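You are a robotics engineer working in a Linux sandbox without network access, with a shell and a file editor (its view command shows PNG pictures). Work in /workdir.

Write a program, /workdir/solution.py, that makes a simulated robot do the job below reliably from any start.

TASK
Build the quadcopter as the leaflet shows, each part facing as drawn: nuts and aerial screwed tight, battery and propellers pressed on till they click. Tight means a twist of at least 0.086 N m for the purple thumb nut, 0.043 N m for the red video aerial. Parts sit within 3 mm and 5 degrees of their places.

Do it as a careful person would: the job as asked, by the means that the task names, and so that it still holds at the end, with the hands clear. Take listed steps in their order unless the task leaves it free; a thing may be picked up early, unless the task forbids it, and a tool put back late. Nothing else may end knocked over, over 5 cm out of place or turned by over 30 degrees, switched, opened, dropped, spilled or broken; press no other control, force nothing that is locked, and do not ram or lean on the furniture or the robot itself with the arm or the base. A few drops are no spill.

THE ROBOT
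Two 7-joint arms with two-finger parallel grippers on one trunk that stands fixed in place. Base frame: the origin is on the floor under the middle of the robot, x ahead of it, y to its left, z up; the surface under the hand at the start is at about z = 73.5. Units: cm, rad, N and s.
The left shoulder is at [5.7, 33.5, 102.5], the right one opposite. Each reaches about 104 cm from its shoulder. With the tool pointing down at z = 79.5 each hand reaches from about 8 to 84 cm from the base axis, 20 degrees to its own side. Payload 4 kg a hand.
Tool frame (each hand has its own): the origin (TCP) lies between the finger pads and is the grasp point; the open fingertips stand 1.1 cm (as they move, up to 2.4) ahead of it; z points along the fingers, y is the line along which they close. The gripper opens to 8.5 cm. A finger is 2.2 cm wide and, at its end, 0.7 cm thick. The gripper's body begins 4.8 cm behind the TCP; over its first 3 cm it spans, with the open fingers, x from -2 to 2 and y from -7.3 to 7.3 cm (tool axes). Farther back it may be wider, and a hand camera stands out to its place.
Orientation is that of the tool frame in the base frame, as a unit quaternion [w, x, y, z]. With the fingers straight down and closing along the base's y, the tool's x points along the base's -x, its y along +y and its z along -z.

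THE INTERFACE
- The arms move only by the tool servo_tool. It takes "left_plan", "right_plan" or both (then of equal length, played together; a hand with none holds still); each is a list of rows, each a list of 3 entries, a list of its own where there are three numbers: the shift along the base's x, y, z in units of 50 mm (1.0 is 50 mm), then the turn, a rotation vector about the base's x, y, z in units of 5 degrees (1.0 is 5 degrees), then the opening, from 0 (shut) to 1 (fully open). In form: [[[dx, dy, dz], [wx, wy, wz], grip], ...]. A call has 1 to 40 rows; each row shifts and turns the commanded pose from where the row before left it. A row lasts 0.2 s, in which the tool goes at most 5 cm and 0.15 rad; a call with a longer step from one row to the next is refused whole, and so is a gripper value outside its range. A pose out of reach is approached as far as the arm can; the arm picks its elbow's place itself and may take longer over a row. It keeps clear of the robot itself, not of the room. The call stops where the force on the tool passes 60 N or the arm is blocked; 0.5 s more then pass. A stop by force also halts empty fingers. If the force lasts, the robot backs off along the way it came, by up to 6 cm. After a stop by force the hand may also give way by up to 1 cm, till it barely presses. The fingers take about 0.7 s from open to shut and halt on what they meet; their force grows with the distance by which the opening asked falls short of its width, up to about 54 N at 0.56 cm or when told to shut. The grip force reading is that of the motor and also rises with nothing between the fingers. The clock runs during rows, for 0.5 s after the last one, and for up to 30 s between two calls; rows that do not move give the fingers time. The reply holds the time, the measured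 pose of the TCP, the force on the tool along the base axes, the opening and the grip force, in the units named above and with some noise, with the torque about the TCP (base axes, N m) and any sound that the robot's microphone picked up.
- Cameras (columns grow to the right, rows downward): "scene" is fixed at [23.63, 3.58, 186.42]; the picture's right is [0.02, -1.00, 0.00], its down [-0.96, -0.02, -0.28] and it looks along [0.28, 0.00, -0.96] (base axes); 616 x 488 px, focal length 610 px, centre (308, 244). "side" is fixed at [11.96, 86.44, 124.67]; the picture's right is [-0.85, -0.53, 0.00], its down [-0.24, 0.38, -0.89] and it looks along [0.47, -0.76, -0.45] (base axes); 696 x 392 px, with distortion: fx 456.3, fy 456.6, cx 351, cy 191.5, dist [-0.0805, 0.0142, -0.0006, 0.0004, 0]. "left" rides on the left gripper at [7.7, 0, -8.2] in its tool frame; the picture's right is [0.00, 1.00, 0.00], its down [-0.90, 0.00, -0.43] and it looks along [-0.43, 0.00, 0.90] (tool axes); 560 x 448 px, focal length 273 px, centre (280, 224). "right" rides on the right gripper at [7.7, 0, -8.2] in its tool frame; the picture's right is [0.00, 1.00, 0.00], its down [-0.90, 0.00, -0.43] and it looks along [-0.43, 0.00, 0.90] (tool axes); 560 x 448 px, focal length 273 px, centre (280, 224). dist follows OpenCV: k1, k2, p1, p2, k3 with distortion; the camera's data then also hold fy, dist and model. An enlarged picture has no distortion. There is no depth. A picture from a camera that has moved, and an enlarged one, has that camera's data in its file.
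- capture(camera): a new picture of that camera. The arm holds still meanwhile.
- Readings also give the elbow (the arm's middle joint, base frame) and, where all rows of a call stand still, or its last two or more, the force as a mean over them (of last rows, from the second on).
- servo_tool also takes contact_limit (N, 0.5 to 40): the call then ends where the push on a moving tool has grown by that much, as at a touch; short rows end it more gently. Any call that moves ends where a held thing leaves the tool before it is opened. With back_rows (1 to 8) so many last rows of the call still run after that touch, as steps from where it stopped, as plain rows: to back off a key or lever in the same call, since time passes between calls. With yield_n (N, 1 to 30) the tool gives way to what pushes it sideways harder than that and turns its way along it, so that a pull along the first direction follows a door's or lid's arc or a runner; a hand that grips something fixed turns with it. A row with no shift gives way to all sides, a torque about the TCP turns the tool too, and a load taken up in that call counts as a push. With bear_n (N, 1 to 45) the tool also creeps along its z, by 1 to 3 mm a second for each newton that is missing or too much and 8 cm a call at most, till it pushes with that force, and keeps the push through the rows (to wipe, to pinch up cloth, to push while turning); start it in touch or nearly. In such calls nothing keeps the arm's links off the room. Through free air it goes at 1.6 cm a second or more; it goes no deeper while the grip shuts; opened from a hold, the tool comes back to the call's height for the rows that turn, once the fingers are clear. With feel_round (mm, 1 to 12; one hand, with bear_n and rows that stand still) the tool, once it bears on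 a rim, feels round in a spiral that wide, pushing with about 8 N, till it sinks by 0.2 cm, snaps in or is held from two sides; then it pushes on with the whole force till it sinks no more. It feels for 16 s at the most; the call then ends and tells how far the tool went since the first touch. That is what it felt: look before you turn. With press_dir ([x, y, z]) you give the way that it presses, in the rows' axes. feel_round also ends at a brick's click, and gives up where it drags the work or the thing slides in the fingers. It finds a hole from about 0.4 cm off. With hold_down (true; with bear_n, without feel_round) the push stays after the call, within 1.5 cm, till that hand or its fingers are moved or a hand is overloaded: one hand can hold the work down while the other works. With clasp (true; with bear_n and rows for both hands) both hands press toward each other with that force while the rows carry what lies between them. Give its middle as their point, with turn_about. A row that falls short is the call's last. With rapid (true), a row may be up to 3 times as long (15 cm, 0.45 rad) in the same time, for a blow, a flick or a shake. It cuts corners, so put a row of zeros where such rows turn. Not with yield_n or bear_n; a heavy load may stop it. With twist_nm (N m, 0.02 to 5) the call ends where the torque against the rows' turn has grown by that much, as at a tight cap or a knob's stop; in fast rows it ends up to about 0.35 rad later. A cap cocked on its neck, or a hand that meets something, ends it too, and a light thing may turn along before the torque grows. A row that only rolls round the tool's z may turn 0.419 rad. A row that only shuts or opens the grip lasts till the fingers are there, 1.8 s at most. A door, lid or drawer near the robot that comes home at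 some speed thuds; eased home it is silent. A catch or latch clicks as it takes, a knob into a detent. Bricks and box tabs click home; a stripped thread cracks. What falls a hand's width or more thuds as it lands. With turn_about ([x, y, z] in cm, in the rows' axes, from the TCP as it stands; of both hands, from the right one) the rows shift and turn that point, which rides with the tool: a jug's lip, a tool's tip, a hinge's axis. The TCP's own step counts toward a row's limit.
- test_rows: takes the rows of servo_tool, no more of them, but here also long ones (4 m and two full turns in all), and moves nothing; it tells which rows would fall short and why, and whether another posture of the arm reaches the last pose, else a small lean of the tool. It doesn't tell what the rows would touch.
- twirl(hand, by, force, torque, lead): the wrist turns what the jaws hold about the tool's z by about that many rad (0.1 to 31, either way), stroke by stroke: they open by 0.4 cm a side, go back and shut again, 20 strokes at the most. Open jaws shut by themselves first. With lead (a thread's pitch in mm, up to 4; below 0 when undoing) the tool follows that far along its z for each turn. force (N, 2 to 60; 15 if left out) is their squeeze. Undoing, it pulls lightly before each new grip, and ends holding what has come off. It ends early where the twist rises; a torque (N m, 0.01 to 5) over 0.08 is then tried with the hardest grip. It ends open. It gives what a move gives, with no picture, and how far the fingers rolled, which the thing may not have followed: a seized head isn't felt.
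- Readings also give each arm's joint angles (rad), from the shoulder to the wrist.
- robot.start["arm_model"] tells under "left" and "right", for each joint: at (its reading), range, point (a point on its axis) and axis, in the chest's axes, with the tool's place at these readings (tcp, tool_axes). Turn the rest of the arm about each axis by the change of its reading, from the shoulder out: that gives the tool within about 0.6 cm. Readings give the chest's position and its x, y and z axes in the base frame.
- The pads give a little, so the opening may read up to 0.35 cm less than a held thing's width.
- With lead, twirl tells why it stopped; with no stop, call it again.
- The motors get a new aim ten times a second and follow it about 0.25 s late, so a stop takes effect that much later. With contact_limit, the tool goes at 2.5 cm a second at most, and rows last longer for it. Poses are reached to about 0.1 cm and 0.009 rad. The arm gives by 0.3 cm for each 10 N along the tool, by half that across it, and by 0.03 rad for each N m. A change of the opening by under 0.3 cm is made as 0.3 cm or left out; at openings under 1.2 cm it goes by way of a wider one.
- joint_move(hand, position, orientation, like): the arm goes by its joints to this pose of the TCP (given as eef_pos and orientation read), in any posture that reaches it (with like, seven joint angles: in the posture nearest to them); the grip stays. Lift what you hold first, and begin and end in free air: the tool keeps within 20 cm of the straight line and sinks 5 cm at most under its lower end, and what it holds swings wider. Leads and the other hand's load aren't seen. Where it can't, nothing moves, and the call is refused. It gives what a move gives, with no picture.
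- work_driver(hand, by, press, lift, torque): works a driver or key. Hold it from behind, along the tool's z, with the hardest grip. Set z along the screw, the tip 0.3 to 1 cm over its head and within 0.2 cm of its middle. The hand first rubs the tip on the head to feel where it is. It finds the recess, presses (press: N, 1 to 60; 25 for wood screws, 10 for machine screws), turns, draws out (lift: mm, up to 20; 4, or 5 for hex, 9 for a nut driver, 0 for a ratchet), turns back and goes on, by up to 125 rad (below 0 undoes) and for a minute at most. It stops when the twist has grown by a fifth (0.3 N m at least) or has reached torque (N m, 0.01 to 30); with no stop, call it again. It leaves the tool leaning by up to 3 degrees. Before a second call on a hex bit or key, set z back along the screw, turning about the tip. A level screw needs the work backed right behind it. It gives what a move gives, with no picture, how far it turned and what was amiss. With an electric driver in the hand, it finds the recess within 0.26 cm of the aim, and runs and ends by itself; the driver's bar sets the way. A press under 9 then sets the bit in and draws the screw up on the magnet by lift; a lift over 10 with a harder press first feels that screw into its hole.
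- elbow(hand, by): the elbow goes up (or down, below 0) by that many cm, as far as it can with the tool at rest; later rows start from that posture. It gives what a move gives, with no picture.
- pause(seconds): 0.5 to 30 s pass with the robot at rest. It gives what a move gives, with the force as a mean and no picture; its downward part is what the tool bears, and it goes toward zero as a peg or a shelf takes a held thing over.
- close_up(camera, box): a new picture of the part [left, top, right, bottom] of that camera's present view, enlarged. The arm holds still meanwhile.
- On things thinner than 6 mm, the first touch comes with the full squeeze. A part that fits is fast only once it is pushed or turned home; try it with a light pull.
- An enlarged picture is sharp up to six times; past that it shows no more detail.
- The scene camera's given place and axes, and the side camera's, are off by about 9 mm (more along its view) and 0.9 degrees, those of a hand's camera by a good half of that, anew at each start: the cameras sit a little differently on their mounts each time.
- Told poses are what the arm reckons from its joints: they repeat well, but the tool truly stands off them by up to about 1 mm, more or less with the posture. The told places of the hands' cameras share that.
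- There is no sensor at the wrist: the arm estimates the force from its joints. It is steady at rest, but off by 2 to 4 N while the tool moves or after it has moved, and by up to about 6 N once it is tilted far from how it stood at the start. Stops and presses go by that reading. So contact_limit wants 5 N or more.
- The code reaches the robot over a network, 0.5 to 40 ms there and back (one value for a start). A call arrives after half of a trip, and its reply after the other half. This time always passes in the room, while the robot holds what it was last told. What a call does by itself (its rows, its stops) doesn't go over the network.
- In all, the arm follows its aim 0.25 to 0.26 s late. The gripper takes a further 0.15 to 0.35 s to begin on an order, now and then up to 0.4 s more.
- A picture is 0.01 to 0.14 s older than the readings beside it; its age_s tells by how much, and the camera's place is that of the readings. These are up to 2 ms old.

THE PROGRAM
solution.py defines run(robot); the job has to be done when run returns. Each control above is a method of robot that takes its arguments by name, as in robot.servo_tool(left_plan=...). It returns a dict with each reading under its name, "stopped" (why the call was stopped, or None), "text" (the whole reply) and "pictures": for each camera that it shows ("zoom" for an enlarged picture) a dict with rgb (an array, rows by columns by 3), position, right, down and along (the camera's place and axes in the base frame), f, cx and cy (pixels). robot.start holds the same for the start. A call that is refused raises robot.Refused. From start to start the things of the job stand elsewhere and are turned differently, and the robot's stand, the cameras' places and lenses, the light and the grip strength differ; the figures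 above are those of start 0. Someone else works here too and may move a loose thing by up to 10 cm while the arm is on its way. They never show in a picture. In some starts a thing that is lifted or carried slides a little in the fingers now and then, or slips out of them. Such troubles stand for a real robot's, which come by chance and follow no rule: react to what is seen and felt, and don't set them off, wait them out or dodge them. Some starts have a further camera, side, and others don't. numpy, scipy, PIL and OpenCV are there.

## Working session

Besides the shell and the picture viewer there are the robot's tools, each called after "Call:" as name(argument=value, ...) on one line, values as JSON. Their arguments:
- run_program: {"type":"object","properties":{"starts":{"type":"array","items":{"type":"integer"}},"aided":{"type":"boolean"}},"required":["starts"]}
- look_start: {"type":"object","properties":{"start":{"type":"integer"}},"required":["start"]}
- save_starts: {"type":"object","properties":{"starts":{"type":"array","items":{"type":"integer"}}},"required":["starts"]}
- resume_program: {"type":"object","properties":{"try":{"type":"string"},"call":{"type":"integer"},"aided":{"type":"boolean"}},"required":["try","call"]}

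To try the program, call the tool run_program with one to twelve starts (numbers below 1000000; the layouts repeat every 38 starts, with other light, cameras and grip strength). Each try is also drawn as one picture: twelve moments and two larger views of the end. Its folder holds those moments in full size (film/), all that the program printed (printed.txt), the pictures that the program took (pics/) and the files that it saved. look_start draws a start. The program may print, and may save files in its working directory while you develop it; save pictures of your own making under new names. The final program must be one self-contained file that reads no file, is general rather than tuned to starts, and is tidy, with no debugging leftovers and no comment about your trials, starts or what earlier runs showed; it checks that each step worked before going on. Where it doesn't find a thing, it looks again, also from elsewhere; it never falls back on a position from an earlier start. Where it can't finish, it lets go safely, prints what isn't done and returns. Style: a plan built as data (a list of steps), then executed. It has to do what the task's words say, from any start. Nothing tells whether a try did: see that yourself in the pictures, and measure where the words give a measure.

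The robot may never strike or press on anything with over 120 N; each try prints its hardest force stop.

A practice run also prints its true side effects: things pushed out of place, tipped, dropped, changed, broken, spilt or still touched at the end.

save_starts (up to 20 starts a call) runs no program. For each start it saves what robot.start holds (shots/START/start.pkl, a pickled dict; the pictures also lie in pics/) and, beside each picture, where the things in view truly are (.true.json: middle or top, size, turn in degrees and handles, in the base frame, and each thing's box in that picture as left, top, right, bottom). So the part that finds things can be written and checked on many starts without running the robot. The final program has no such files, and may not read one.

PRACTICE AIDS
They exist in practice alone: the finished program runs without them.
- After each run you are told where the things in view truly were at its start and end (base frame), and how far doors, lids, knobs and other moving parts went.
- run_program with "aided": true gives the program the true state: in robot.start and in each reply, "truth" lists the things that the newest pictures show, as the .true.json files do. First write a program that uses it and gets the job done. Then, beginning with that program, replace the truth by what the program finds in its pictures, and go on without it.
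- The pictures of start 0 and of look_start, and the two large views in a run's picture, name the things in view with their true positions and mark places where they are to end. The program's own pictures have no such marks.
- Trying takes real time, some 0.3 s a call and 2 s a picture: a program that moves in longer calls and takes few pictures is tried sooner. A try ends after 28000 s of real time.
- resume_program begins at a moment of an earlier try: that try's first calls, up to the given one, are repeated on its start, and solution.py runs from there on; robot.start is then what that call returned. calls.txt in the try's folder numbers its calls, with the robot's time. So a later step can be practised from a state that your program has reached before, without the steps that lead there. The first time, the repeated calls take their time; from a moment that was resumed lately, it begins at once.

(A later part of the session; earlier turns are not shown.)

Call:
run_program(starts=[133,135,136,137,152,153,154,156,158,160,163,166])

```text
start 133: the program ran to its end; ended at 2040 s after 806 calls; force stops 0; side effects: none; picture: runs/049_start133/film.png
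truly, at the start (base frame, cm): drone bottom plate middle [69.4, 5.0, 76.2], turned -90.0 degrees; blue motor driver board middle [70.1, -14.8, 74.1], turned 37.0 degrees; purple flight controller middle [55.0, 2.6, 74.1], turned -76.0 degrees; small drone camera middle [69.6, -7.4, 74.8], turned 10.0 degrees; drone top plate middle [71.1, 51.5, 74.1], turned -21.0 degrees; red motor arm middle [61.7, 30.1, 76.0], turned -91.0 degrees; red motor arm middle [84.2, 19.9, 76.0], turned -164.0 degrees; white motor arm middle [55.2, 44.0, 76.0], turned 23.0 degrees; white motor arm middle [68.5, 18.1, 76.0], turned -142.0 degrees; purple thumb nut middle [56.5, 56.0, 74.4], turned 38.0 degrees; purple thumb nut middle [57.2, 26.3, 74.4], turned 63.0 degrees; purple thumb nut middle [76.5, 39.8, 74.4], turned -52.0 degrees; purple thumb nut middle [83.7, 42.5, 74.4], turned 150.0 degrees; red video aerial middle [67.8, 30.8, 74.3], turned -135.0 degrees; grey flight battery middle [53.0, -5.7, 75.0], turned -123.0 degrees; yellow propeller middle [56.6, -17.4, 74.6], turned -65.0 degrees
truly, at the end (base frame, cm): drone bottom plate middle [63.6, 26.4, 76.2], turned -121.0 degrees; blue motor driver board middle [64.5, 25.9, 75.0], turned -121.0 degrees; purple flight controller middle [63.8, 26.3, 76.0], turned -121.0 degrees; small drone camera middle [57.8, 29.9, 75.7], turned -121.0 degrees; drone top plate middle [63.6, 26.4, 78.0], turned -121.0 degrees; red motor arm middle [55.0, 24.1, 76.0], turned -164.0 degrees; red motor arm middle [61.5, 35.0, 76.0], turned 106.0 degrees; white motor arm middle [66.0, 17.5, 76.0], turned -75.0 degrees; white motor arm middle [72.5, 28.6, 76.0], turned 16.0 degrees; purple thumb nut middle [62.6, 31.0, 78.6], turned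 -24.0 degrees; purple thumb nut middle [59.1, 25.2, 78.6], turned 10.0 degrees; purple thumb nut middle [64.9, 21.6, 78.6], turned -94.0 degrees; purple thumb nut middle [68.4, 27.4, 78.6], turned 139.0 degrees; red video aerial middle [69.2, 23.0, 81.5], turned 151.0 degrees; grey flight battery middle [63.8, 26.3, 79.3], turned -121.0 degrees; yellow propeller middle [62.1, 38.0, 78.8], turned -14.0 degrees
The quadcopter is built.

start 135: the program ran to its end; ended at 2070 s after 811 calls; force stops 0; side effects: none; picture: runs/049_start135/film.png
truly, at the start (base frame, cm): drone bottom plate middle [57.2, -15.8, 76.2], turned 84.0 degrees; blue motor driver board middle [39.1, 1.2, 74.1], turned -111.0 degrees; purple flight controller middle [70.3, -6.4, 74.1], turned -158.0 degrees; small drone camera middle [36.7, -19.0, 74.8], turned -27.0 degrees; drone top plate middle [42.4, 34.8, 74.1], turned -166.0 degrees; red motor arm middle [55.4, -3.5, 76.0], turned -170.0 degrees; red motor arm middle [56.4, 27.1, 76.0], turned 106.0 degrees; white motor arm middle [52.6, 14.3, 76.0], turned -71.0 degrees; white motor arm middle [68.2, 6.3, 76.0], turned -132.0 degrees; purple thumb nut middle [76.4, 18.4, 74.4], turned -171.0 degrees; purple thumb nut middle [45.8, 21.3, 74.4], turned -168.0 degrees; purple thumb nut middle [63.4, 25.1, 74.4], turned -30.0 degrees; purple thumb nut middle [56.6, 41.1, 74.4], turned -151.0 degrees; red video aerial middle [69.9, 27.4, 74.3], turned -160.0 degrees; grey flight battery middle [67.1, -36.4, 75.0], turned 11.0 degrees; yellow propeller middle [41.8, -31.2, 74.6], turned -68.0 degrees
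truly, at the end (base frame, cm): drone bottom plate middle [51.5, -6.8, 76.2], turned 42.0 degrees; blue motor driver board middle [50.9, -6.1, 75.0], turned 42.0 degrees; purple flight controller middle [51.4, -6.7, 76.0], turned 42.0 degrees; small drone camera middle [56.1, -11.9, 75.7], turned 42.0 degrees; drone top plate middle [51.5, -6.8, 78.0], turned 42.0 degrees; red motor arm middle [51.0, -15.7, 76.0], turned -92.0 degrees; red motor arm middle [60.5, -7.2, 76.0], turned -3.0 degrees; white motor arm middle [51.9, 2.3, 76.0], turned 88.0 degrees; white motor arm middle [42.4, -6.3, 76.0], turned 178.0 degrees; purple thumb nut middle [46.7, -6.4, 78.6], turned 129.0 degrees; purple thumb nut middle [56.2, -7.0, 78.6], turned 147.0 degrees; purple thumb nut middle [51.7, -1.9, 78.6], turned -74.0 degrees; purple thumb nut middle [51.2, -11.5, 78.6], turned 152.0 degrees; red video aerial middle [47.2, -1.9, 81.5], turned 142.0 degrees; grey flight battery middle [51.4, -6.7, 79.3], turned 42.0 degrees; yellow propeller middle [53.4, 5.0, 78.8], turned -32.0 degrees
The quadcopter is built.

start 136: the program ran to its end; ended at 2017 s after 771 calls; force stops 0; side effects: none; picture: runs/049_start136/film.png
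truly, at the start (base frame, cm): drone bottom plate middle [67.9, -15.4, 76.2], turned 10.0 degrees; blue motor driver board middle [51.5, 5.3, 74.1], turned 80.0 degrees; purple flight controller middle [55.7, -26.0, 74.1], turned -7.0 degrees; small drone camera middle [80.4, -1.7, 74.8], turned -83.0 degrees; drone top plate middle [92.6, 20.7, 74.1], turned 115.0 degrees; red motor arm middle [48.3, 12.7, 76.0], turned -23.0 degrees; red motor arm middle [61.6, 16.7, 76.0], turned 85.0 degrees; white motor arm middle [63.7, 3.7, 76.0], turned -1.0 degrees; white motor arm middle [70.6, 14.9, 76.0], turned 89.0 degrees; purple thumb nut middle [55.2, -8.9, 74.4], turned 125.0 degrees; purple thumb nut middle [56.4, 16.1, 74.4], turned 163.0 degrees; purple thumb nut middle [73.0, 4.3, 74.4], turned 68.0 degrees; purple thumb nut middle [55.0, -13.5, 74.4], turned 122.0 degrees; red video aerial middle [82.6, -13.8, 74.3], turned 4.0 degrees; grey flight battery middle [70.3, -36.9, 75.0], turned 118.0 degrees; yellow propeller middle [44.8, -26.1, 74.6], turned -93.0 degrees
truly, at the end (base frame, cm): drone bottom plate middle [58.5, -26.1, 76.2], turned 6.0 degrees; blue motor driver board middle [58.4, -25.2, 75.0], turned 6.0 degrees; purple flight controller middle [58.5, -26.0, 76.0], turned 6.0 degrees; small drone camera middle [59.2, -32.9, 75.7], turned 6.0 degrees; drone top plate middle [58.5, -26.1, 78.0], turned 6.0 degrees; red motor arm middle [65.6, -31.6, 76.0], turned -37.0 degrees; red motor arm middle [52.9, -33.1, 76.0], turned -127.0 degrees; white motor arm middle [64.1, -18.9, 76.0], turned 53.0 degrees; white motor arm middle [51.4, -20.4, 76.0], turned 143.0 degrees; purple thumb nut middle [62.2, -29.0, 78.6], turned 78.0 degrees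; purple thumb nut middle [61.5, -22.3, 78.6], turned 111.0 degrees; purple thumb nut middle [54.8, -22.9, 78.6], turned 7.0 degrees; purple thumb nut middle [55.5, -29.7, 78.6], turned 71.0 degrees; red video aerial middle [57.8, -19.6, 81.5], turned -136.0 degrees; grey flight battery middle [58.5, -26.0, 79.3], turned 6.0 degrees; yellow propeller middle [49.9, -37.0, 78.8], turned -127.0 degrees
The quadcopter is built.

start 137: the program ran to its end; ended at 1596 s after 577 calls; force stops 0; side effects: none; picture: runs/049_start137/film.png
truly, at the start (base frame, cm): drone bottom plate middle [65.0, 15.7, 76.2], turned -58.0 degrees; blue motor driver board middle [35.5, 9.9, 74.1], turned -4.0 degrees; purple flight controller middle [37.7, 2.3, 74.1], turned 13.0 degrees; small drone camera middle [65.1, -5.6, 74.8], turned -23.0 degrees; drone top plate middle [47.5, 52.1, 74.1], turned -167.0 degrees; red motor arm middle [36.6, 22.1, 76.0], turned -75.0 degrees; red motor arm middle [48.2, 14.7, 76.0], turned -175.0 degrees; white motor arm middle [53.7, 37.9, 76.0], turned -10.0 degrees; white motor arm middle [52.8, 30.4, 76.0], turned -2.0 degrees; purple thumb nut middle [75.0, 34.1, 74.4], turned -55.0 degrees; purple thumb nut middle [44.7, 25.1, 74.4], turned 158.0 degrees; purple thumb nut middle [46.1, 21.3, 74.4], turned 43.0 degrees; purple thumb nut middle [61.6, 39.9, 74.4], turned 27.0 degrees; red video aerial middle [39.6, 33.5, 74.3], turned 80.0 degrees; grey flight battery middle [71.5, -4.4, 75.0], turned -180.0 degrees; yellow propeller middle [55.2, -2.8, 74.6], turned -98.0 degrees
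truly, at the end (base frame, cm): drone bottom plate middle [51.3, 4.4, 76.2], turned -116.0 degrees; blue motor driver board middle [52.2, 3.9, 75.0], turned -116.0 degrees; purple flight controller middle [51.4, 4.3, 76.0], turned -116.0 degrees; small drone camera middle [45.1, 7.3, 75.7], turned -116.0 degrees; drone top plate middle [51.3, 4.4, 78.0], turned -116.0 degrees; red motor arm middle [48.3, 12.8, 76.0], turned 111.0 degrees; red motor arm middle [43.0, 1.2, 76.0], turned -158.0 degrees; white motor arm middle [54.5, -4.2, 76.0], turned -69.0 degrees; white motor arm middle [59.9, 7.4, 76.0], turned 21.0 degrees; purple thumb nut middle [56.0, 5.9, 78.6], turned -99.0 degrees; purple thumb nut middle [53.0, -0.2, 78.6], turned 131.0 degrees; purple thumb nut middle [49.9, 8.8, 78.6], turned -4.0 degrees; purple thumb nut middle [46.9, 2.7, 78.6], turned -24.0 degrees; red video aerial middle [57.2, 1.5, 81.5], turned 17.0 degrees; grey flight battery middle [51.4, 4.3, 79.3], turned -116.0 degrees; yellow propeller middle [56.4, -8.8, 78.8], turned -69.0 degrees
The quadcopter is built.

start 152: the program ran to its end; ended at 1947 s after 773 calls; force stops 0; side effects: none; picture: runs/049_start152/film.png
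truly, at the start (base frame, cm): drone bottom plate middle [61.5, -3.2, 76.2], turned -95.0 degrees; blue motor driver board middle [43.8, 8.5, 74.1], turned 43.0 degrees; purple flight controller middle [44.7, -13.0, 74.1], turned 179.0 degrees; small drone camera middle [43.8, -5.0, 74.8], turned -30.0 degrees; drone top plate middle [52.3, 39.5, 74.1], turned -50.0 degrees; red motor arm middle [56.1, 9.8, 76.0], turned -51.0 degrees; red motor arm middle [67.6, 8.4, 76.0], turned -177.0 degrees; white motor arm middle [79.9, 35.4, 76.0], turned 51.0 degrees; white motor arm middle [59.0, 22.4, 76.0], turned -5.0 degrees; purple thumb nut middle [39.8, 34.3, 74.4], turned -135.0 degrees; purple thumb nut middle [49.4, 26.7, 74.4], turned -142.0 degrees; purple thumb nut middle [67.6, 52.0, 74.4], turned -59.0 degrees; purple thumb nut middle [46.1, 20.9, 74.4], turned -92.0 degrees; red video aerial middle [48.0, 46.7, 74.3], turned -57.0 degrees; grey flight battery middle [77.0, -5.1, 75.0], turned 29.0 degrees; yellow propeller middle [46.3, -26.8, 74.6], turned 5.0 degrees
truly, at the end (base frame, cm): drone bottom plate middle [55.5, -1.1, 76.2], turned -79.0 degrees; blue motor driver board middle [56.5, -1.0, 75.0], turned -79.0 degrees; purple flight controller middle [55.7, -1.1, 76.0], turned -79.0 degrees; small drone camera middle [48.8, -2.5, 75.7], turned -78.0 degrees; drone top plate middle [55.5, -1.1, 78.0], turned -79.0 degrees; red motor arm middle [50.6, -8.6, 76.0], turned -124.0 degrees; red motor arm middle [48.1, 3.8, 76.0], turned 148.0 degrees; white motor arm middle [60.6, 6.5, 76.0], turned 59.0 degrees; white motor arm middle [63.2, -6.1, 76.0], turned -32.0 degrees; purple thumb nut middle [58.3, 2.9, 78.6], turned -145.0 degrees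; purple thumb nut middle [51.7, 1.6, 78.6], turned -171.0 degrees; purple thumb nut middle [59.7, -3.8, 78.6], turned -94.0 degrees; purple thumb nut middle [53.0, -5.1, 78.6], turned -135.0 degrees; red video aerial middle [61.9, 0.1, 81.5], turned 26.0 degrees; grey flight battery middle [55.7, -1.1, 79.3], turned -79.0 degrees; yellow propeller middle [46.5, 6.4, 78.8], turned 29.0 degrees
The quadcopter is built.

start 153: the program ran to its end; ended at 1960 s after 754 calls; force stops 0; side effects: none; picture: runs/049_start153/film.png
truly, at the start (base frame, cm): drone bottom plate middle [56.3, -1.7, 76.2], turned 3.0 degrees; blue motor driver board middle [56.0, 15.3, 74.1], turned -79.0 degrees; purple flight controller middle [76.0, 9.5, 74.1], turned -152.0 degrees; small drone camera middle [46.7, -1.1, 74.8], turned 156.0 degrees; drone top plate middle [50.1, 48.9, 74.1], turned 22.0 degrees; red motor arm middle [40.8, 20.7, 76.0], turned -52.0 degrees; red motor arm middle [51.6, 26.9, 76.0], turned 86.0 degrees; white motor arm middle [70.0, 3.1, 76.0], turned 180.0 degrees; white motor arm middle [61.4, 29.3, 76.0], turned -63.0 degrees; purple thumb nut middle [71.2, 40.3, 74.4], turned -115.0 degrees; purple thumb nut middle [71.2, 15.7, 74.4], turned -130.0 degrees; purple thumb nut middle [39.3, 40.7, 74.4], turned -10.0 degrees; purple thumb nut middle [44.1, 35.8, 74.4], turned 18.0 degrees; red video aerial middle [79.2, -3.9, 74.3], turned -8.0 degrees; grey flight battery middle [76.5, -15.1, 75.0], turned 38.0 degrees; yellow propeller middle [45.9, -19.0, 74.6], turned -66.0 degrees
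truly, at the end (base frame, cm): drone bottom plate middle [51.8, -0.3, 76.2], turned -21.0 degrees; blue motor driver board middle [52.1, 0.6, 75.0], turned -21.0 degrees; purple flight controller middle [51.8, -0.2, 76.0], turned -21.0 degrees; small drone camera middle [49.4, -6.8, 75.7], turned -21.0 degrees; drone top plate middle [51.8, -0.3, 78.0], turned -21.0 degrees; red motor arm middle [55.7, -8.3, 76.0], turned -65.0 degrees; red motor arm middle [43.7, -4.0, 76.0], turned -154.0 degrees; white motor arm middle [48.0, 8.0, 76.0], turned 117.0 degrees; white motor arm middle [60.1, 3.7, 76.0], turned 26.0 degrees; purple thumb nut middle [56.2, 1.8, 78.6], turned 173.0 degrees; purple thumb nut middle [49.9, 4.2, 78.6], turned -160.0 degrees; purple thumb nut middle [47.5, -2.1, 78.6], turned -62.0 degrees; purple thumb nut middle [53.9, -4.5, 78.6], turned 143.0 degrees; red video aerial middle [54.1, 5.8, 81.5], turned -136.0 degrees; grey flight battery middle [51.9, -0.2, 79.3], turned -21.0 degrees; yellow propeller middle [41.8, -6.3, 78.8], turned -34.0 degrees
The quadcopter is built.

start 154: the program ran to its end; ended at 1721 s after 662 calls; force stops 0; side effects: none; picture: runs/049_start154/film.png
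truly, at the start (base frame, cm): drone bottom plate middle [66.7, -12.9, 76.2], turned -101.0 degrees; blue motor driver board middle [49.9, 24.6, 74.1], turned -53.0 degrees; purple flight controller middle [56.2, 0.9, 74.1], turned 7.0 degrees; small drone camera middle [53.7, -17.2, 74.8], turned -12.0 degrees; drone top plate middle [55.1, 40.0, 74.1], turned -38.0 degrees; red motor arm middle [60.4, 21.6, 76.0], turned 17.0 degrees; red motor arm middle [44.8, 7.3, 76.0], turned -36.0 degrees; white motor arm middle [75.8, 2.2, 76.0], turned -63.0 degrees; white motor arm middle [62.0, 10.3, 76.0], turned 7.0 degrees; purple thumb nut middle [77.1, 15.9, 74.4], turned 126.0 degrees; purple thumb nut middle [82.0, 28.7, 74.4], turned 123.0 degrees; purple thumb nut middle [40.3, 14.5, 74.4], turned -159.0 degrees; purple thumb nut middle [86.5, 24.2, 74.4], turned -24.0 degrees; red video aerial middle [71.1, 27.3, 74.3], turned 133.0 degrees; grey flight battery middle [75.4, -28.3, 75.0], turned -60.0 degrees; yellow propeller middle [39.6, -18.9, 74.6], turned 139.0 degrees
truly, at the end (base frame, cm): drone bottom plate middle [52.5, -4.4, 76.2], turned -105.0 degrees; blue motor driver board middle [53.4, -4.7, 75.0], turned -105.0 degrees; purple flight controller middle [52.6, -4.5, 76.0], turned -105.0 degrees; small drone camera middle [45.8, -2.7, 75.7], turned -105.0 degrees; drone top plate middle [52.5, -4.4, 78.0], turned -105.0 degrees; red motor arm middle [48.0, 3.3, 76.0], turned 122.0 degrees; red motor arm middle [44.9, -9.2, 76.0], turned -148.0 degrees; white motor arm middle [60.3, 0.2, 76.0], turned 33.0 degrees; white motor arm middle [57.3, -12.2, 76.0], turned -58.0 degrees; purple thumb nut middle [56.7, -2.1, 78.6], turned 93.0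 degrees; purple thumb nut middle [50.2, -0.3, 78.6], turned 50.0 degrees; purple thumb nut middle [48.5, -6.9, 78.6], turned 178.0 degrees; purple thumb nut middle [55.0, -8.6, 78.6], turned -71.0 degrees; red video aerial middle [58.8, -6.1, 81.5], turned 109.0 degrees; grey flight battery middle [52.6, -4.5, 79.3], turned -105.0 degrees; yellow propeller middle [45.4, 7.5, 78.8], turned 122.0 degrees
The quadcopter is built.

start 156: the program ran to its end; ended at 1839 s after 668 calls; force stops 0; side effects: none; picture: runs/049_start156/film.png
truly, at the start (base frame, cm): drone bottom plate middle [51.0, -0.6, 76.2], turned -94.0 degrees; blue motor driver board middle [37.7, -2.3, 74.1], turned 116.0 degrees; purple flight controller middle [68.4, 6.2, 74.1], turned -75.0 degrees; small drone camera middle [35.3, -11.7, 74.8], turned -87.0 degrees; drone top plate middle [43.6, 42.6, 74.1], turned 3.0 degrees; red motor arm middle [33.9, 12.1, 76.0], turned -71.0 degrees; red motor arm middle [52.8, 28.2, 76.0], turned 86.0 degrees; white motor arm middle [44.0, 17.6, 76.0], turned 118.0 degrees; white motor arm middle [32.0, 40.7, 76.0], turned -103.0 degrees; purple thumb nut middle [57.2, 44.4, 74.4], turned -94.0 degrees; purple thumb nut middle [56.8, 37.5, 74.4], turned -55.0 degrees; purple thumb nut middle [62.2, 38.1, 74.4], turned -31.0 degrees; purple thumb nut middle [60.7, 32.7, 74.4], turned -128.0 degrees; red video aerial middle [59.7, 15.6, 74.3], turned 112.0 degrees; grey flight battery middle [47.7, -13.7, 75.0], turned 49.0 degrees; yellow propeller middle [40.9, -25.5, 74.6], turned 88.0 degrees
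truly, at the end (base frame, cm): drone bottom plate middle [52.0, 0.7, 76.2], turned -115.0 degrees; blue motor driver board middle [52.9, 0.3, 75.0], turned -115.0 degrees; purple flight controller middle [52.1, 0.6, 76.0], turned -115.0 degrees; small drone camera middle [45.8, 3.6, 75.7], turned -115.0 degrees; drone top plate middle [52.0, 0.7, 78.0], turned -115.0 degrees; red motor arm middle [43.7, -2.6, 76.0], turned -158.0 degrees; red motor arm middle [48.9, 9.1, 76.0], turned 112.0 degrees; white motor arm middle [55.4, -7.8, 76.0], turned -68.0 degrees; white motor arm middle [60.6, 3.9, 76.0], turned 22.0 degrees; purple thumb nut middle [56.7, 2.3, 78.6], turned -129.0 degrees; purple thumb nut middle [50.5, 5.2, 78.6], turned -109.0 degrees; purple thumb nut middle [53.8, -3.9, 78.6], turned -59.0 degrees; purple thumb nut middle [47.6, -1.0, 78.6], turned -172.0 degrees; red video aerial middle [58.0, -2.0, 81.5], turned 66.0 degrees; grey flight battery middle [52.2, 0.6, 79.3], turned -115.0 degrees; yellow propeller middle [57.6, -9.8, 78.8], turned 51.0 degrees
The quadcopter is built.

start 158: the program ran to its end; ended at 2141 s after 826 calls; force stops 0; side effects: none; picture: runs/049_start158/film.png
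truly, at the start (base frame, cm): drone bottom plate middle [59.1, 11.1, 76.2], turned -87.0 degrees; blue motor driver board middle [40.4, 13.7, 74.1], turned -75.0 degrees; purple flight controller middle [49.7, -1.3, 74.1], turned -135.0 degrees; small drone camera middle [39.5, 5.7, 74.8], turned 31.0 degrees; drone top plate middle [53.1, 54.3, 74.1], turned -84.0 degrees; red motor arm middle [36.3, 27.1, 76.0], turned -87.0 degrees; red motor arm middle [42.5, 31.8, 76.0], turned -76.0 degrees; white motor arm middle [57.4, 31.2, 76.0], turned 148.0 degrees; white motor arm middle [57.3, 23.0, 76.0], turned -2.0 degrees; purple thumb nut middle [41.3, 40.6, 74.4], turned 7.0 degrees; purple thumb nut middle [81.1, 41.6, 74.4], turned -90.0 degrees; purple thumb nut middle [78.2, 36.4, 74.4], turned -4.0 degrees; purple thumb nut middle [75.5, 39.8, 74.4], turned 0.0 degrees; red video aerial middle [80.1, 32.4, 74.3], turned 46.0 degrees; grey flight battery middle [68.8, -15.2, 75.0], turned -55.0 degrees; yellow propeller middle [38.6, -15.4, 74.6], turned -155.0 degrees
truly, at the end (base frame, cm): drone bottom plate middle [50.6, 0.4, 76.2], turned -138.0 degrees; blue motor driver board middle [51.2, -0.3, 75.0], turned -138.0 degrees; purple flight controller middle [50.7, 0.4, 76.0], turned -138.0 degrees; small drone camera middle [46.0, 5.6, 75.7], turned -137.0 degrees; drone top plate middle [50.6, 0.4, 78.0], turned -138.0 degrees; red motor arm middle [51.1, 9.4, 76.0], turned 88.0 degrees; red motor arm middle [41.7, 0.9, 76.0], turned 176.0 degrees; white motor arm middle [59.7, 0.0, 76.0], turned -1.0 degrees; white motor arm middle [50.3, -8.7, 76.0], turned -91.0 degrees; purple thumb nut middle [45.9, 0.6, 78.6], turned -55.0 degrees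; purple thumb nut middle [55.5, 0.1, 78.6], turned -144.0 degrees; purple thumb nut middle [50.4, -4.5, 78.6], turned -44.0 degrees; purple thumb nut middle [50.9, 5.1, 78.6], turned -3.0 degrees; red video aerial middle [55.0, -4.4, 81.5], turned 3.0 degrees; grey flight battery middle [50.7, 0.3, 79.3], turned -138.0 degrees; yellow propeller middle [49.9, 12.1, 78.8], turned -152.0 degrees
The quadcopter is built.

start 160: the program ran to its end; ended at 1663 s after 603 calls; force stops 0; side effects: none; picture: runs/049_start160/film.png
truly, at the start (base frame, cm): drone bottom plate middle [55.9, 1.7, 76.2], turned 1.0 degrees; blue motor driver board middle [40.6, 4.4, 74.1], turned 106.0 degrees; purple flight controller middle [36.9, -3.5, 74.1], turned -131.0 degrees; small drone camera middle [67.9, -3.8, 74.8], turned 40.0 degrees; drone top plate middle [46.1, 48.4, 74.1], turned -143.0 degrees; red motor arm middle [35.1, 19.6, 76.0], turned -86.0 degrees; red motor arm middle [51.9, 22.2, 76.0], turned 88.0 degrees; white motor arm middle [42.8, 24.2, 76.0], turned 94.0 degrees; white motor arm middle [59.9, 33.5, 76.0], turned 4.0 degrees; purple thumb nut middle [69.2, 15.3, 74.4], turned -72.0 degrees; purple thumb nut middle [54.4, 14.4, 74.4], turned 73.0 degrees; purple thumb nut middle [62.3, 12.6, 74.4], turned 112.0 degrees; purple thumb nut middle [47.5, 29.0, 74.4], turned 37.0 degrees; red video aerial middle [59.4, 19.4, 74.3], turned 128.0 degrees; grey flight battery middle [73.6, -29.7, 75.0], turned -26.0 degrees; yellow propeller middle [35.5, -21.2, 74.6], turned 122.0 degrees
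truly, at the end (base frame, cm): drone bottom plate middle [51.6, -0.6, 76.2], turned -32.0 degrees; blue motor driver board middle [52.0, 0.1, 75.0], turned -32.0 degrees; purple flight controller middle [51.6, -0.6, 76.0], turned -32.0 degrees; small drone camera middle [48.0, -6.5, 75.7], turned -32.0 degrees; drone top plate middle [51.6, -0.6, 78.0], turned -32.0 degrees; red motor arm middle [53.8, -9.3, 76.0], turned -75.0 degrees; red motor arm middle [42.9, -2.7, 76.0], turned -165.0 degrees; white motor arm middle [60.4, 1.6, 76.0], turned 15.0 degrees; white motor arm middle [49.5, 8.2, 76.0], turned 105.0 degrees; purple thumb nut middle [50.5, 4.2, 78.6], turned -126.0 degrees; purple thumb nut middle [56.3, 0.6, 78.6], turned 49.0 degrees; purple thumb nut middle [47.0, -1.6, 78.6], turned 100.0 degrees; purple thumb nut middle [52.7, -5.2, 78.6], turned 8.0 degrees; red video aerial middle [55.0, 4.9, 81.5], turned -105.0 degrees; grey flight battery middle [51.6, -0.5, 79.3], turned -32.0 degrees; yellow propeller middle [62.6, 3.6, 78.8], turned 136.0 degrees
The quadcopter is built.

start 163: the program ran to its end; ended at 1702 s after 620 calls; force stops 0; side effects: none; picture: runs/049_start163/film.png
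truly, at the start (base frame, cm): drone bottom plate middle [48.6, -0.5, 76.2], turned -89.0 degrees; blue motor driver board middle [50.8, 12.0, 74.1], turned 31.0 degrees; purple flight controller middle [31.6, 0.6, 74.1], turned 25.0 degrees; small drone camera middle [29.8, -5.0, 74.8], turned 88.0 degrees; drone top plate middle [37.6, 40.8, 74.1], turned -69.0 degrees; red motor arm middle [35.7, 10.4, 76.0], turned -95.0 degrees; red motor arm middle [45.0, 24.9, 76.0], turned 88.0 degrees; white motor arm middle [63.3, 13.1, 76.0], turned 150.0 degrees; white motor arm middle [53.2, 28.9, 76.0], turned 83.0 degrees; purple thumb nut middle [38.7, 27.7, 74.4], turned -121.0 degrees; purple thumb nut middle [50.1, 41.7, 74.4], turned 15.0 degrees; purple thumb nut middle [65.0, 20.2, 74.4], turned 129.0 degrees; purple thumb nut middle [55.5, 49.2, 74.4], turned 179.0 degrees; red video aerial middle [45.1, 33.5, 74.3], turned 139.0 degrees; grey flight battery middle [68.8, -14.2, 75.0], turned 172.0 degrees; yellow propeller middle [35.6, -19.0, 74.6], turned -144.0 degrees
truly, at the end (base frame, cm): drone bottom plate middle [48.4, -0.5, 76.2], turned -129.0 degrees; blue motor driver board middle [49.1, -1.1, 75.0], turned -129.0 degrees; purple flight controller middle [48.5, -0.6, 76.0], turned -129.0 degrees; small drone camera middle [43.0, 3.8, 75.7], turned -128.0 degrees; drone top plate middle [48.4, -0.5, 78.0], turned -129.0 degrees; red motor arm middle [39.5, -1.7, 76.0], turned -172.0 degrees; red motor arm middle [47.4, 8.4, 76.0], turned 98.0 degrees; white motor arm middle [57.5, 0.6, 76.0], turned 9.0 degrees; white motor arm middle [49.6, -9.5, 76.0], turned -82.0 degrees; purple thumb nut middle [53.3, 0.0, 78.6], turned 179.0 degrees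; purple thumb nut middle [48.0, 4.2, 78.6], turned -22.0 degrees; purple thumb nut middle [43.7, -1.1, 78.6], turned 95.0 degrees; purple thumb nut middle [49.0, -5.3, 78.6], turned 156.0 degrees; red video aerial middle [53.5, -4.5, 81.5], turned 75.0 degrees; grey flight battery middle [48.5, -0.6, 79.3], turned -129.0 degrees; yellow propeller middle [45.7, 10.9, 78.8], turned -142.0 degrees
The quadcopter is built.

start 166: the program ran to its end; ended at 1721 s after 634 calls; force stops 0; side effects: none; picture: runs/049_start166/film.png
truly, at the start (base frame, cm): drone bottom plate middle [55.9, -1.7, 76.2], turned -84.0 degrees; blue motor driver board middle [39.7, 19.8, 74.1], turned -87.0 degrees; purple flight controller middle [33.4, -2.2, 74.1], turned -103.0 degrees; small drone camera middle [47.0, 13.5, 74.8], turned -166.0 degrees; drone top plate middle [44.4, 48.6, 74.1], turned 120.0 degrees; red motor arm middle [59.6, 25.8, 76.0], turned -87.0 degrees; red motor arm middle [67.0, 13.4, 76.0], turned -77.0 degrees; white motor arm middle [49.5, 21.0, 76.0], turned 29.0 degrees; white motor arm middle [56.6, 10.0, 76.0], turned 155.0 degrees; purple thumb nut middle [61.7, 42.8, 74.4], turned -95.0 degrees; purple thumb nut middle [68.4, 51.3, 74.4], turned 62.0 degrees; purple thumb nut middle [68.7, 42.2, 74.4], turned -34.0 degrees; purple thumb nut middle [71.3, 26.3, 74.4], turned -155.0 degrees; red video aerial middle [64.8, 51.9, 74.3], turned -12.0 degrees; grey flight battery middle [56.2, -12.7, 75.0], turned 70.0 degrees; yellow propeller middle [37.1, -14.7, 74.6], turned 138.0 degrees
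truly, at the end (base frame, cm): drone bottom plate middle [52.0, 0.2, 76.2], turned -85.0 degrees; blue motor driver board middle [53.0, 0.3, 75.0], turned -85.0 degrees; purple flight controller middle [52.2, 0.2, 76.0], turned -85.0 degrees; small drone camera middle [45.2, -0.3, 75.7], turned -85.0 degrees; drone top plate middle [52.0, 0.2, 78.0], turned -85.0 degrees; red motor arm middle [46.4, -6.8, 76.0], turned -128.0 degrees; red motor arm middle [45.2, 6.0, 76.0], turned 142.0 degrees; white motor arm middle [59.1, -5.5, 76.0], turned -38.0 degrees; white motor arm middle [57.9, 7.2, 76.0], turned 52.0 degrees; purple thumb nut middle [49.1, -3.4, 78.6], turned -147.0 degrees; purple thumb nut middle [55.3, 3.9, 78.6], turned 43.0 degrees; purple thumb nut middle [48.5, 3.3, 78.6], turned -74.0 degrees; purple thumb nut middle [55.8, -2.9, 78.6], turned 162.0 degrees; red video aerial middle [58.6, 0.8, 81.5], turned -149.0 degrees; grey flight battery middle [52.2, 0.2, 79.3], turned -85.0 degrees; yellow propeller middle [60.4, -8.2, 78.8], turned -159.0 degrees
The quadcopter is built.
```

```bash
cd /workdir && grep TROUBLE runs/049_*/log.txt | cut -c1-200; ls runs/049_start133; cat dev/t14.py
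```

```text
runs/049_start133/log.txt:[417] TROUBLE the fingers did not get hold of the thumb nut
runs/049_start135/log.txt:[178] TROUBLE the white arm slipped out of the fingers
runs/049_start135/log.txt:[273] TROUBLE the top plate has slid in the fingers
runs/049_start135/log.txt:[275] TROUBLE the top plate has shifted in the fingers
runs/049_start135/log.txt:[277] TROUBLE the top plate slipped out of the fingers
runs/049_start135/log.txt:[584] TROUBLE the right hand was stopped on its way
runs/049_start135/log.txt:[689] TROUBLE the right hand fell short of its pose
runs/049_start136/log.txt:[129] TROUBLE the camera is not where it was
runs/049_start136/log.txt:[333] TROUBLE the thumb nut has slid in the fingers
runs/049_start152/log.txt:[411] TROUBLE the thumb nut slipped out of the fingers
runs/049_start152/log.txt:[569] TROUBLE the battery has slid in the fingers
runs/049_start152/log.txt:[618] TROUBLE the battery has slid in the fingers
runs/049_start153/log.txt:[222] TROUBLE the white arm slipped out of the fingers
runs/049_start153/log.txt:[314] TROUBLE the thumb nut slipped out of the fingers
runs/049_start156/log.txt:[210] TROUBLE the top plate has slid in the fingers
runs/049_start156/log.txt:[269] TROUBLE the top plate has slid in the fingers
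runs/049_start158/log.txt:[207] TROUBLE the white arm slipped out of the fingers
runs/049_start158/log.txt:[567] TROUBLE the aerial slipped out of the fingers
runs/049_start158/log.txt:[757] TROUBLE the blue propeller has slid in the fingers
runs/049_start158/log.txt:[760] TROUBLE the blue propeller slipped out of the fingers
runs/049_start160/log.txt:[466] TROUBLE the blue propeller is not where it was
runs/049_start163/log.txt:[368] TROUBLE the fingers did not get hold of the thumb nut
runs/049_start166/log.txt:[183] TROUBLE the white arm is not where it was
calls.txt
film
film.png
fits.pkl
log.txt
pics
printed.txt
solution.py
state_130.pkl
state_161.pkl
state_179.pkl
state_210.pkl
state_227.pkl
state_259.pkl
state_275.pkl
state_306.pkl
state_324.pkl
state_367.pkl
state_410.pkl
state_455.pkl
state_510.pkl
state_55.pkl
state_564.pkl
state_642.pkl
state_661.pkl
state_699.pkl
state_720.pkl
state_769.pkl
state_804.pkl
v
import glob,re,sys,numpy as np
rows=[]
for d in sorted(sum([glob.glob(f'/workdir/runs/{r}_*') for r in sys.argv[1:]],[])):
    cur=None; k=0
    for l in open(d+'/log.txt'):
        m=re.search(r'> mount (.*?) real',l)
        if m: step=m.group(1).split()[-1]; k=0; tot=0
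        m=re.search(r'fingers rolled: (\S+)',l)
        if m: tot+=float(m.group(1))
        m=re.search(r'< seated .*\[(.*?)\] tilt',l)
        if m: h=float(m.group(1).split(',')[2])
        if '> tighten' in l: cur=[]; k+=1
        elif '< tighten' in l: rows.append((step,d[-3:],k,h,tot,cur,float(l.split()[-1]))); cur=None
        elif cur is not None and 'bear_n' in l:
            cur.append((float(re.search(r' T(\S+)',l).group(1)),float(re.search(r' w(\S+)',l).group(1)),l.split()[1]))
for kind in ('nut','aerial'):
    R=[r for r in rows if r[0]==kind and r[2]==1]
    print(kind,len(R),'height',np.percentile([r[3] for r in R],[0,5,50,95,100]),'rolled',np.percentile([r[4] for r in R],[0,5,50,95,100]).round(1))
    for hand in 'lr':
        Q=[r for r in R if r[5][0][2]==hand]
        print(' hand',hand,len(Q),'b0 %.2f+-%.2f'%(np.mean([r[5][0][0] for r in Q]),np.std([r[5][0][0] for r in Q])),'b1 %.2f+-%.2f'%(np.mean([r[5][-1][0] for r in Q]),np.std([r[5][-1][0] for r in Q])))
    for j in range(1,9):
        v=np.array([(r[5][j][0],r[5][j][0]-r[5][0][0],abs(r[5][j][1]-r[5][0][1])) for r in R if len(r[5])>j+1])
        print('  step',j,len(v),v.mean(0).round(2),v.std(0).round(2))
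for r in rows:
    if r[6]<0.17 or r[2]>1: print(r[0][:3],r[1],r[2],r[3],round(r[4],1),r[5][0][2],[c[0] for c in r[5]],'w',min(c[1] for c in r[5]),max(c[1] for c in r[5]),r[6])
```

```bash
cd /workdir && for d in runs/049_*; do echo $d $(grep -- '< tighten' $d/log.txt | awk '{printf "%s ", $4}'); done; grep -h '< seated' runs/049_*/log.txt | grep propeller | awk '{print $NF}' | sort -n | tr '\n' ' '
```

```text
runs/049_start133 0.138 0.29 0.316 0.307 0.104 0.194
runs/049_start135 0.193 0.275 0.303 0.31 0.294
runs/049_start136 0.235 0.195 0.193 0.245 0.265
runs/049_start137 0.215 0.337 0.312 0.351 0.289
runs/049_start152 0.328 0.262 0.224 0.389 0.158
runs/049_start153 0.247 0.291 0.229 0.311 0.123 0.281
runs/049_start154 0.26 0.102 0.204 0.0 0.345 0.325 0.302
runs/049_start156 0.287 0.205 0.315 0.353 0.308
runs/049_start158 0.213 0.312 0.313 0.316 0.242
runs/049_start160 0.308 0.308 0.323 0.309 0.26
runs/049_start163 0.307 0.282 0.324 0.254 0.318
runs/049_start166 0.257 0.26 0.304 0.334 0.34
-0.8 -0.7 -0.7 -0.7 -0.7 -0.6 -0.5 -0.5 -0.4 -0.4 -0.4 -0.4 -0.3 -0.3 -0.3 -0.2 -0.2 -0.2 -0.1 -0.1 -0.1 -0.0 0.0 0.0 0.1 0.1 0.1 0.1 0.1 0.1 0.1 0.2 0.2 0.2 0.2 0.2 0.3 0.3 0.4 0.5 0.5 0.5 0.5 0.6 0.6 0.6 0.7 0.8 
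```

```bash
cd /workdir && cat dev/lg.sh; dev/lg.sh 049_start135 570 600 220; echo ------; dev/lg.sh 049_start135 678 700 220
```

```text
#!/bin/bash
# lg.sh RUN from to [width]: log lines between two call numbers
awk -v a=$2 -v b=$3 '{n=substr($1,2)+0} n>=a && n<=b' /workdir/runs/$1/log.txt | sed 's/; the commanded pose is now the measured one//; s/contact_limit/cl/; s/ real [0-9]*//; s/, /,/g; s/-0\.0\([],]\)/0\1/g; s/0\.0\([],]\)/0\1/g' | cut -c1-${4:-170}
[570] l 2  t1591 p[39.11,-0.38,80.92] e[0.01,-0.09,0.07] w2.52 F[0.7,0.7,-0.4]
[571] l 4  t1592 p[38.32,-0.33,86.87] e[-0.02,-0.06,0.06] w2.52 F[-0.8,-0.1,-0.7]
[571] > examine aerial[40,2.0,74.3]
[572] l 19  t1597 p[38.02,53.98,105.41] e[0,-0.08,-0.03] w2.52 F[-1.7,-0.5,-1.4]
[573] r 28  t1603 p[39.92,-2.19,86.74] e[-0.25,0.11,0.07] w8.52 F[0.8,-0.7,-1.2]
[575] r 13  t1606 p[44.04,0.49,86.69] e[-0.19,0.05,0.12] w8.52 F[0,-1.2,-1.5]
[577] r 13  t1609 p[42.7,5.27,86.67] e[-0.22,0.09,0.15] w8.52 F[1.8,-1.7,-1.2]
[579] r 13  t1613 p[37.9,5.74,86.66] e[-0.21,0.16,0.16] w8.52 F[2.0,-1.6,-0.7]
[581] r 13  t1616 p[35.79,1.13,86.71] e[-0.25,0.02,0.23] w8.52 F[2.8,-1.1,-0.7]
[582]   fit#574 pin_down aerial score 0.91 n2031 d[-0.02,0,-0.13] rot[0.5,6.4,0.3]
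[582]   fit#574 pin_down aerial score 0.39 n1999 d[0.09,0.43,0.3] rot[-7.5,-1.5,0.4]
[582]   fit#574 pin_down aerial score 0.39 n1997 d[0.05,0.43,0.29] rot[-7.5,-2.0,0.3]
[582]   fit#574 pin_down aerial score 0.91 n2028 d[-0.02,0,-0.17] rot[0.5,6.9,0.3]
[582]   fit#574 pin_down aerial score 0.33 n1442 d[0.18,-0.04,-0.72] rot[5.6,0.7,0.8]
[582]   fit#574 pin_down aerial score 0.31 n1425 d[-0.26,-0.37,-1.46] rot[12.5,-8.1,1.4]
[582]   fit#574 pin_down aerial score 0.46 n1980 d[-0.49,0.23,-1.0] rot[-9.1,-2.6,3.4]
[582]   fit#574 pin_down aerial score 0.09 n1054 d[0.7,0.24,0.19] rot[-3.9,5.6,4.6]
[582]   fit#574 pin_down aerial score 0.91 n2020 d[0.05,-0.17,-0.13] rot[0,0.7,0]
[582] < examine 1.0
[582] > move_aside aerial[40.1,1.8,74.2]
[582] > take aerial[40.1,1.8,74.2] right lean36/53 open3.3 cost1.72
[583] r 40  t1631 p[38.85,-3.98,80.42] e[-0.22,-0.14,0.04] w4.28 F[0.9,-0.6,-0.9]
[584] r 4  t1632 p[40.18,-4.68,81.18] e[0,0,0] w4.28 F[-0.6,-0.8,-0.4] right hand out of reach,approached as far as the arm can: row 2 (row 2: joint 2,6,7 at its end (1 is at the shoulder); short by 0.1 cm and 0.105 rad)
[584] TROUBLE the right hand was stopped on its way
[584] > let_go left
[584] > let_go right
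[585] r 6  t1633 p[40.32,-4.73,81.94] e[0.14,-0.05,-9.56] w4.28 F[0.3,-1.2,-0.2] right hand out of reach,approached as far as the arm can: row 1 (row 1: joint 6,7 at its end (1 is at the shoulder); short by 0.9 cm and 0.
[586] r 5  t1634 p[40.47,-4.77,82.8] e[0.29,-0.09,-18.26] w4.28 F[-0.2,-1.1,-1.5] right hand out of reach,approached as far as the arm can: row 1 (row 1: joint 6,7 at its end (1 is at the shoulder); short by 1.1 cm and 0
[587] r 5  t1634 p[40.64,-4.79,83.54] e[0.46,-0.11,-26.22] w4.32 F[-0.1,-0.8,-0.4] right hand out of reach,approached as far as the arm can: row 1 (row 1: joint 6,7 at its end (1 is at the shoulder); short by 1.0 cm and 
[588] r 30  t1641 p[37.93,-54.04,105.55] e[0.39,-0.15,-26.18] w4.28 F[0.3,-0.1,-1.5] hardest press of base,trunk or arm so far: 59 N stops so far: 1
[588] > review
[589] l 2  t1642 p[38.01,53.96,111.99] e[-0.01,-0.1,-0.01] w2.52 F[-0.1,0.2,-1.1] hardest press of base,trunk or arm so far: 59 N stops so far: 1
[590] l joint_move {'hand': 'left','position': [45,32,112.0],'orientation': [0,0,1,0],'like': [-0.2,0.5,-0.8,1.3,0.3,1.4,2.5]} t1645 p[44.92,32.05,111.98] e[0,0,0] w2.52 F[-1.0,0.9,0.1] hardest press of base,trunk or arm
[591] l 38  t1654 p[55.0,56.13,111.91] e[0,0.13,-0.09] w8.52 F[-1.0,-0.7,1.3] hardest press of base,trunk or arm so far: 59 N stops so far: 1
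[594] l 10  t1656 p[54.94,29.96,112.05] e[-0.06,0.09,-0.04] w8.52 F[-0.2,1.3,0.1] hardest press of base,trunk or arm so far: 59 N stops so far: 1
[597] l 26  t1662 p[55.03,4.98,112.02] e[-0.03,0.07,-0.03] w8.52 F[-1.1,0.3,-1.0] hardest press of base,trunk or arm so far: 59 N stops so far: 1
[600] l 10  t1665 p[54.93,30.15,112.06] e[-0.1,0.22,0.03] w8.52 F[-1.4,0.3,0.6] hardest press of base,trunk or arm so far: 59 N stops so far: 1
------
[678]   fit#678 measure_load battery score 0.89 n791 d[0.07,-0.08,-0.07] rot[-0.5,-0.4,-0.1]
[678]   fit#678 measure_load battery score 0.89 n790 d[0.05,-0.06,-0.1] rot[-0.3,-0.3,-0.1]
[678]   fit#678 measure_drone drone score 0.85 n643 d[0.09,0.03,0] rot[0,0,0]
[678]   fit#678 measure_host top plate score 0.87 n424 d[-0.02,0.02,0.01] rot[0,0,-0.1]
[679] r 1  t1856 p[51.23,-6.83,82.79] e[-0.11,-0.1,-0.16] w3.48 F[0.2,-1.5,-2.2] hardest press of base,trunk or arm so far: 59 N stops so far: 1
[680]   fit#680 measure_load battery score 0.86 n795 d[-0.01,0.02,-0.02] rot[0.2,0,0]
[680]   fit#680 measure_drone drone score 0.85 n633 d[-0.04,-0.05,0.01] rot[0,0,0]
[680]   fit#680 measure_host top plate score 0.84 n428 d[0,0,0.01] rot[0,0,0]
[680] > settle 
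[680] > lower right 
[681] r 1  t1857 p[51.19,-6.87,82.69] e[-0.11,-0.1,-0.21] w3.48 F[0.5,-2.0,-2.8] hardest press of base,trunk or arm so far: 59 N stops so far: 1
[682] r 11 {'cl': 8} t1860 p[51.21,-6.84,81.7] e[0,0,0] w3.48 F[0.7,-1.6,-0.5] hardest press of base,trunk or arm so far: 59 N stops so far: 1 stopped in row 8 (right hand): the force on the tool changed by as much as wa
[682] < lower 0.178
[682] < settle 0.178
[682] > press
[683] r 5 {'bear_n': 20} t1861 p[51.19,-6.84,81.56] e[0,0,0] w3.48 F[-4.0,-5.3,19.4] T0.01 heard: snap hardest press of base,trunk or arm so far: 59 N stops so far: 1
[684] r 8 {'bear_n': 1} t1863 p[51.2,-6.84,81.57] e[0,0,0] w3.48 F[0.5,-1.1,-1.1] T-0.04 hardest press of base,trunk or arm so far: 59 N stops so far: 1
[685] r 1  t1865 p[51.21,-6.83,81.51] e[0.01,0.01,-0.06] w4.2 F[1.3,-2.0,-0.6] hardest press of base,trunk or arm so far: 59 N stops so far: 1
[686] r 2  t1866 p[51.25,-6.93,86.0] e[0,-0.06,-0.07] w4.2 F[0.6,-2.3,-0.9] hardest press of base,trunk or arm so far: 59 N stops so far: 1
[686] > measure
[687]   fit#687 measure_drone drone score 0.83 n828 d[0.05,-0.03,0] rot[0,0,-0.2]
[687]   fit#687 measure_host top plate score 0.87 n610 d[0,-0.01,0] rot[0,0,0.1]
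[687]   fit#687 measure battery score 0.90 n813 d[0,0,0.01] rot[-0.8,-0.8,0]
[687] < seated battery [0,0,0.01] tilt 1.1 yaw -0.0
[687] STATE mount battery
[687] > mount front left propeller
[687] > take blue propeller[55.7,-31.4,74.6] right lean0/0 open2.9 cost0.10
[688] r 23  t1871 p[53.88,-25.97,82.4] e[-1.02,6.7,1.14] w3.92 F[1.9,-1.4,-1.0] right hand out of reach,approached as far as the arm can: row 17 (row 17: joint 7 at its end (1 is at the shoulder); short by 1.2 cm and 0.1
[689] r 6  t1871 p[53.88,-25.96,82.42] e[-2.04,13.47,2.36] w3.92 F[1.8,-1.5,-0.7] right hand out of reach,approached as far as the arm can: row 1 (row 1: joint 7 at its end (1 is at the shoulder); short by 1.2 cm and 0.1
[689] TROUBLE the right hand fell short of its pose
[689] > let_go left
[689] > let_go right
[690] r 5  t1874 p[53.81,-25.95,91.48] e[-2.11,13.48,2.34] w3.92 F[2.1,-1.8,-1.4] hardest press of base,trunk or arm so far: 59 N stops so far: 1
[691] r 13  t1875 p[53.81,-25.95,91.5] e[13.7,41.52,-11.65] w3.92 F[2.3,-1.9,-1.5] right hand out of reach,approached as far as the arm can: row 2 (row 2: joint 6,7 at its end (1 is at the shoulder); short by 3.3 cm and 
[691] > review
[692] l 2  t1876 p[38.04,53.94,111.99] e[-0.06,0.16,0.01] w8.52 F[-1.7,0.4,-2.1] hardest press of base,trunk or arm so far: 59 N stops so far: 1
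[693] l joint_move {'hand': 'left','position': [45,32,112.0],'orientation': [0,0,1,0],'like': [-0.2,0.5,-0.8,1.3,0.3,1.4,2.5]} t1880 p[44.97,32.04,111.96] e[0,0,0] w8.52 F[0.6,0.5,-0.4] hardest press of base,trunk or arm
[694] l 39  t1888 p[54.82,56.18,111.93] e[-0.18,0.18,-0.07] w8.52 F[-2.0,0.1,-0.2] hardest press of base,trunk or arm so far: 59 N stops so far: 1
[697] l 10  t1890 p[55.03,29.91,112.07] e[-0.15,0.1,0] w8.52 F[-1.1,1.4,-1.2] hardest press of base,trunk or arm so far: 59 N stops so far: 1
[700] l 27  t1896 p[54.96,4.98,112.06] e[-0.19,0.07,0.06] w8.52 F[1.0,1.0,0.2] hardest press of base,trunk or arm so far: 59 N stops so far: 1
```

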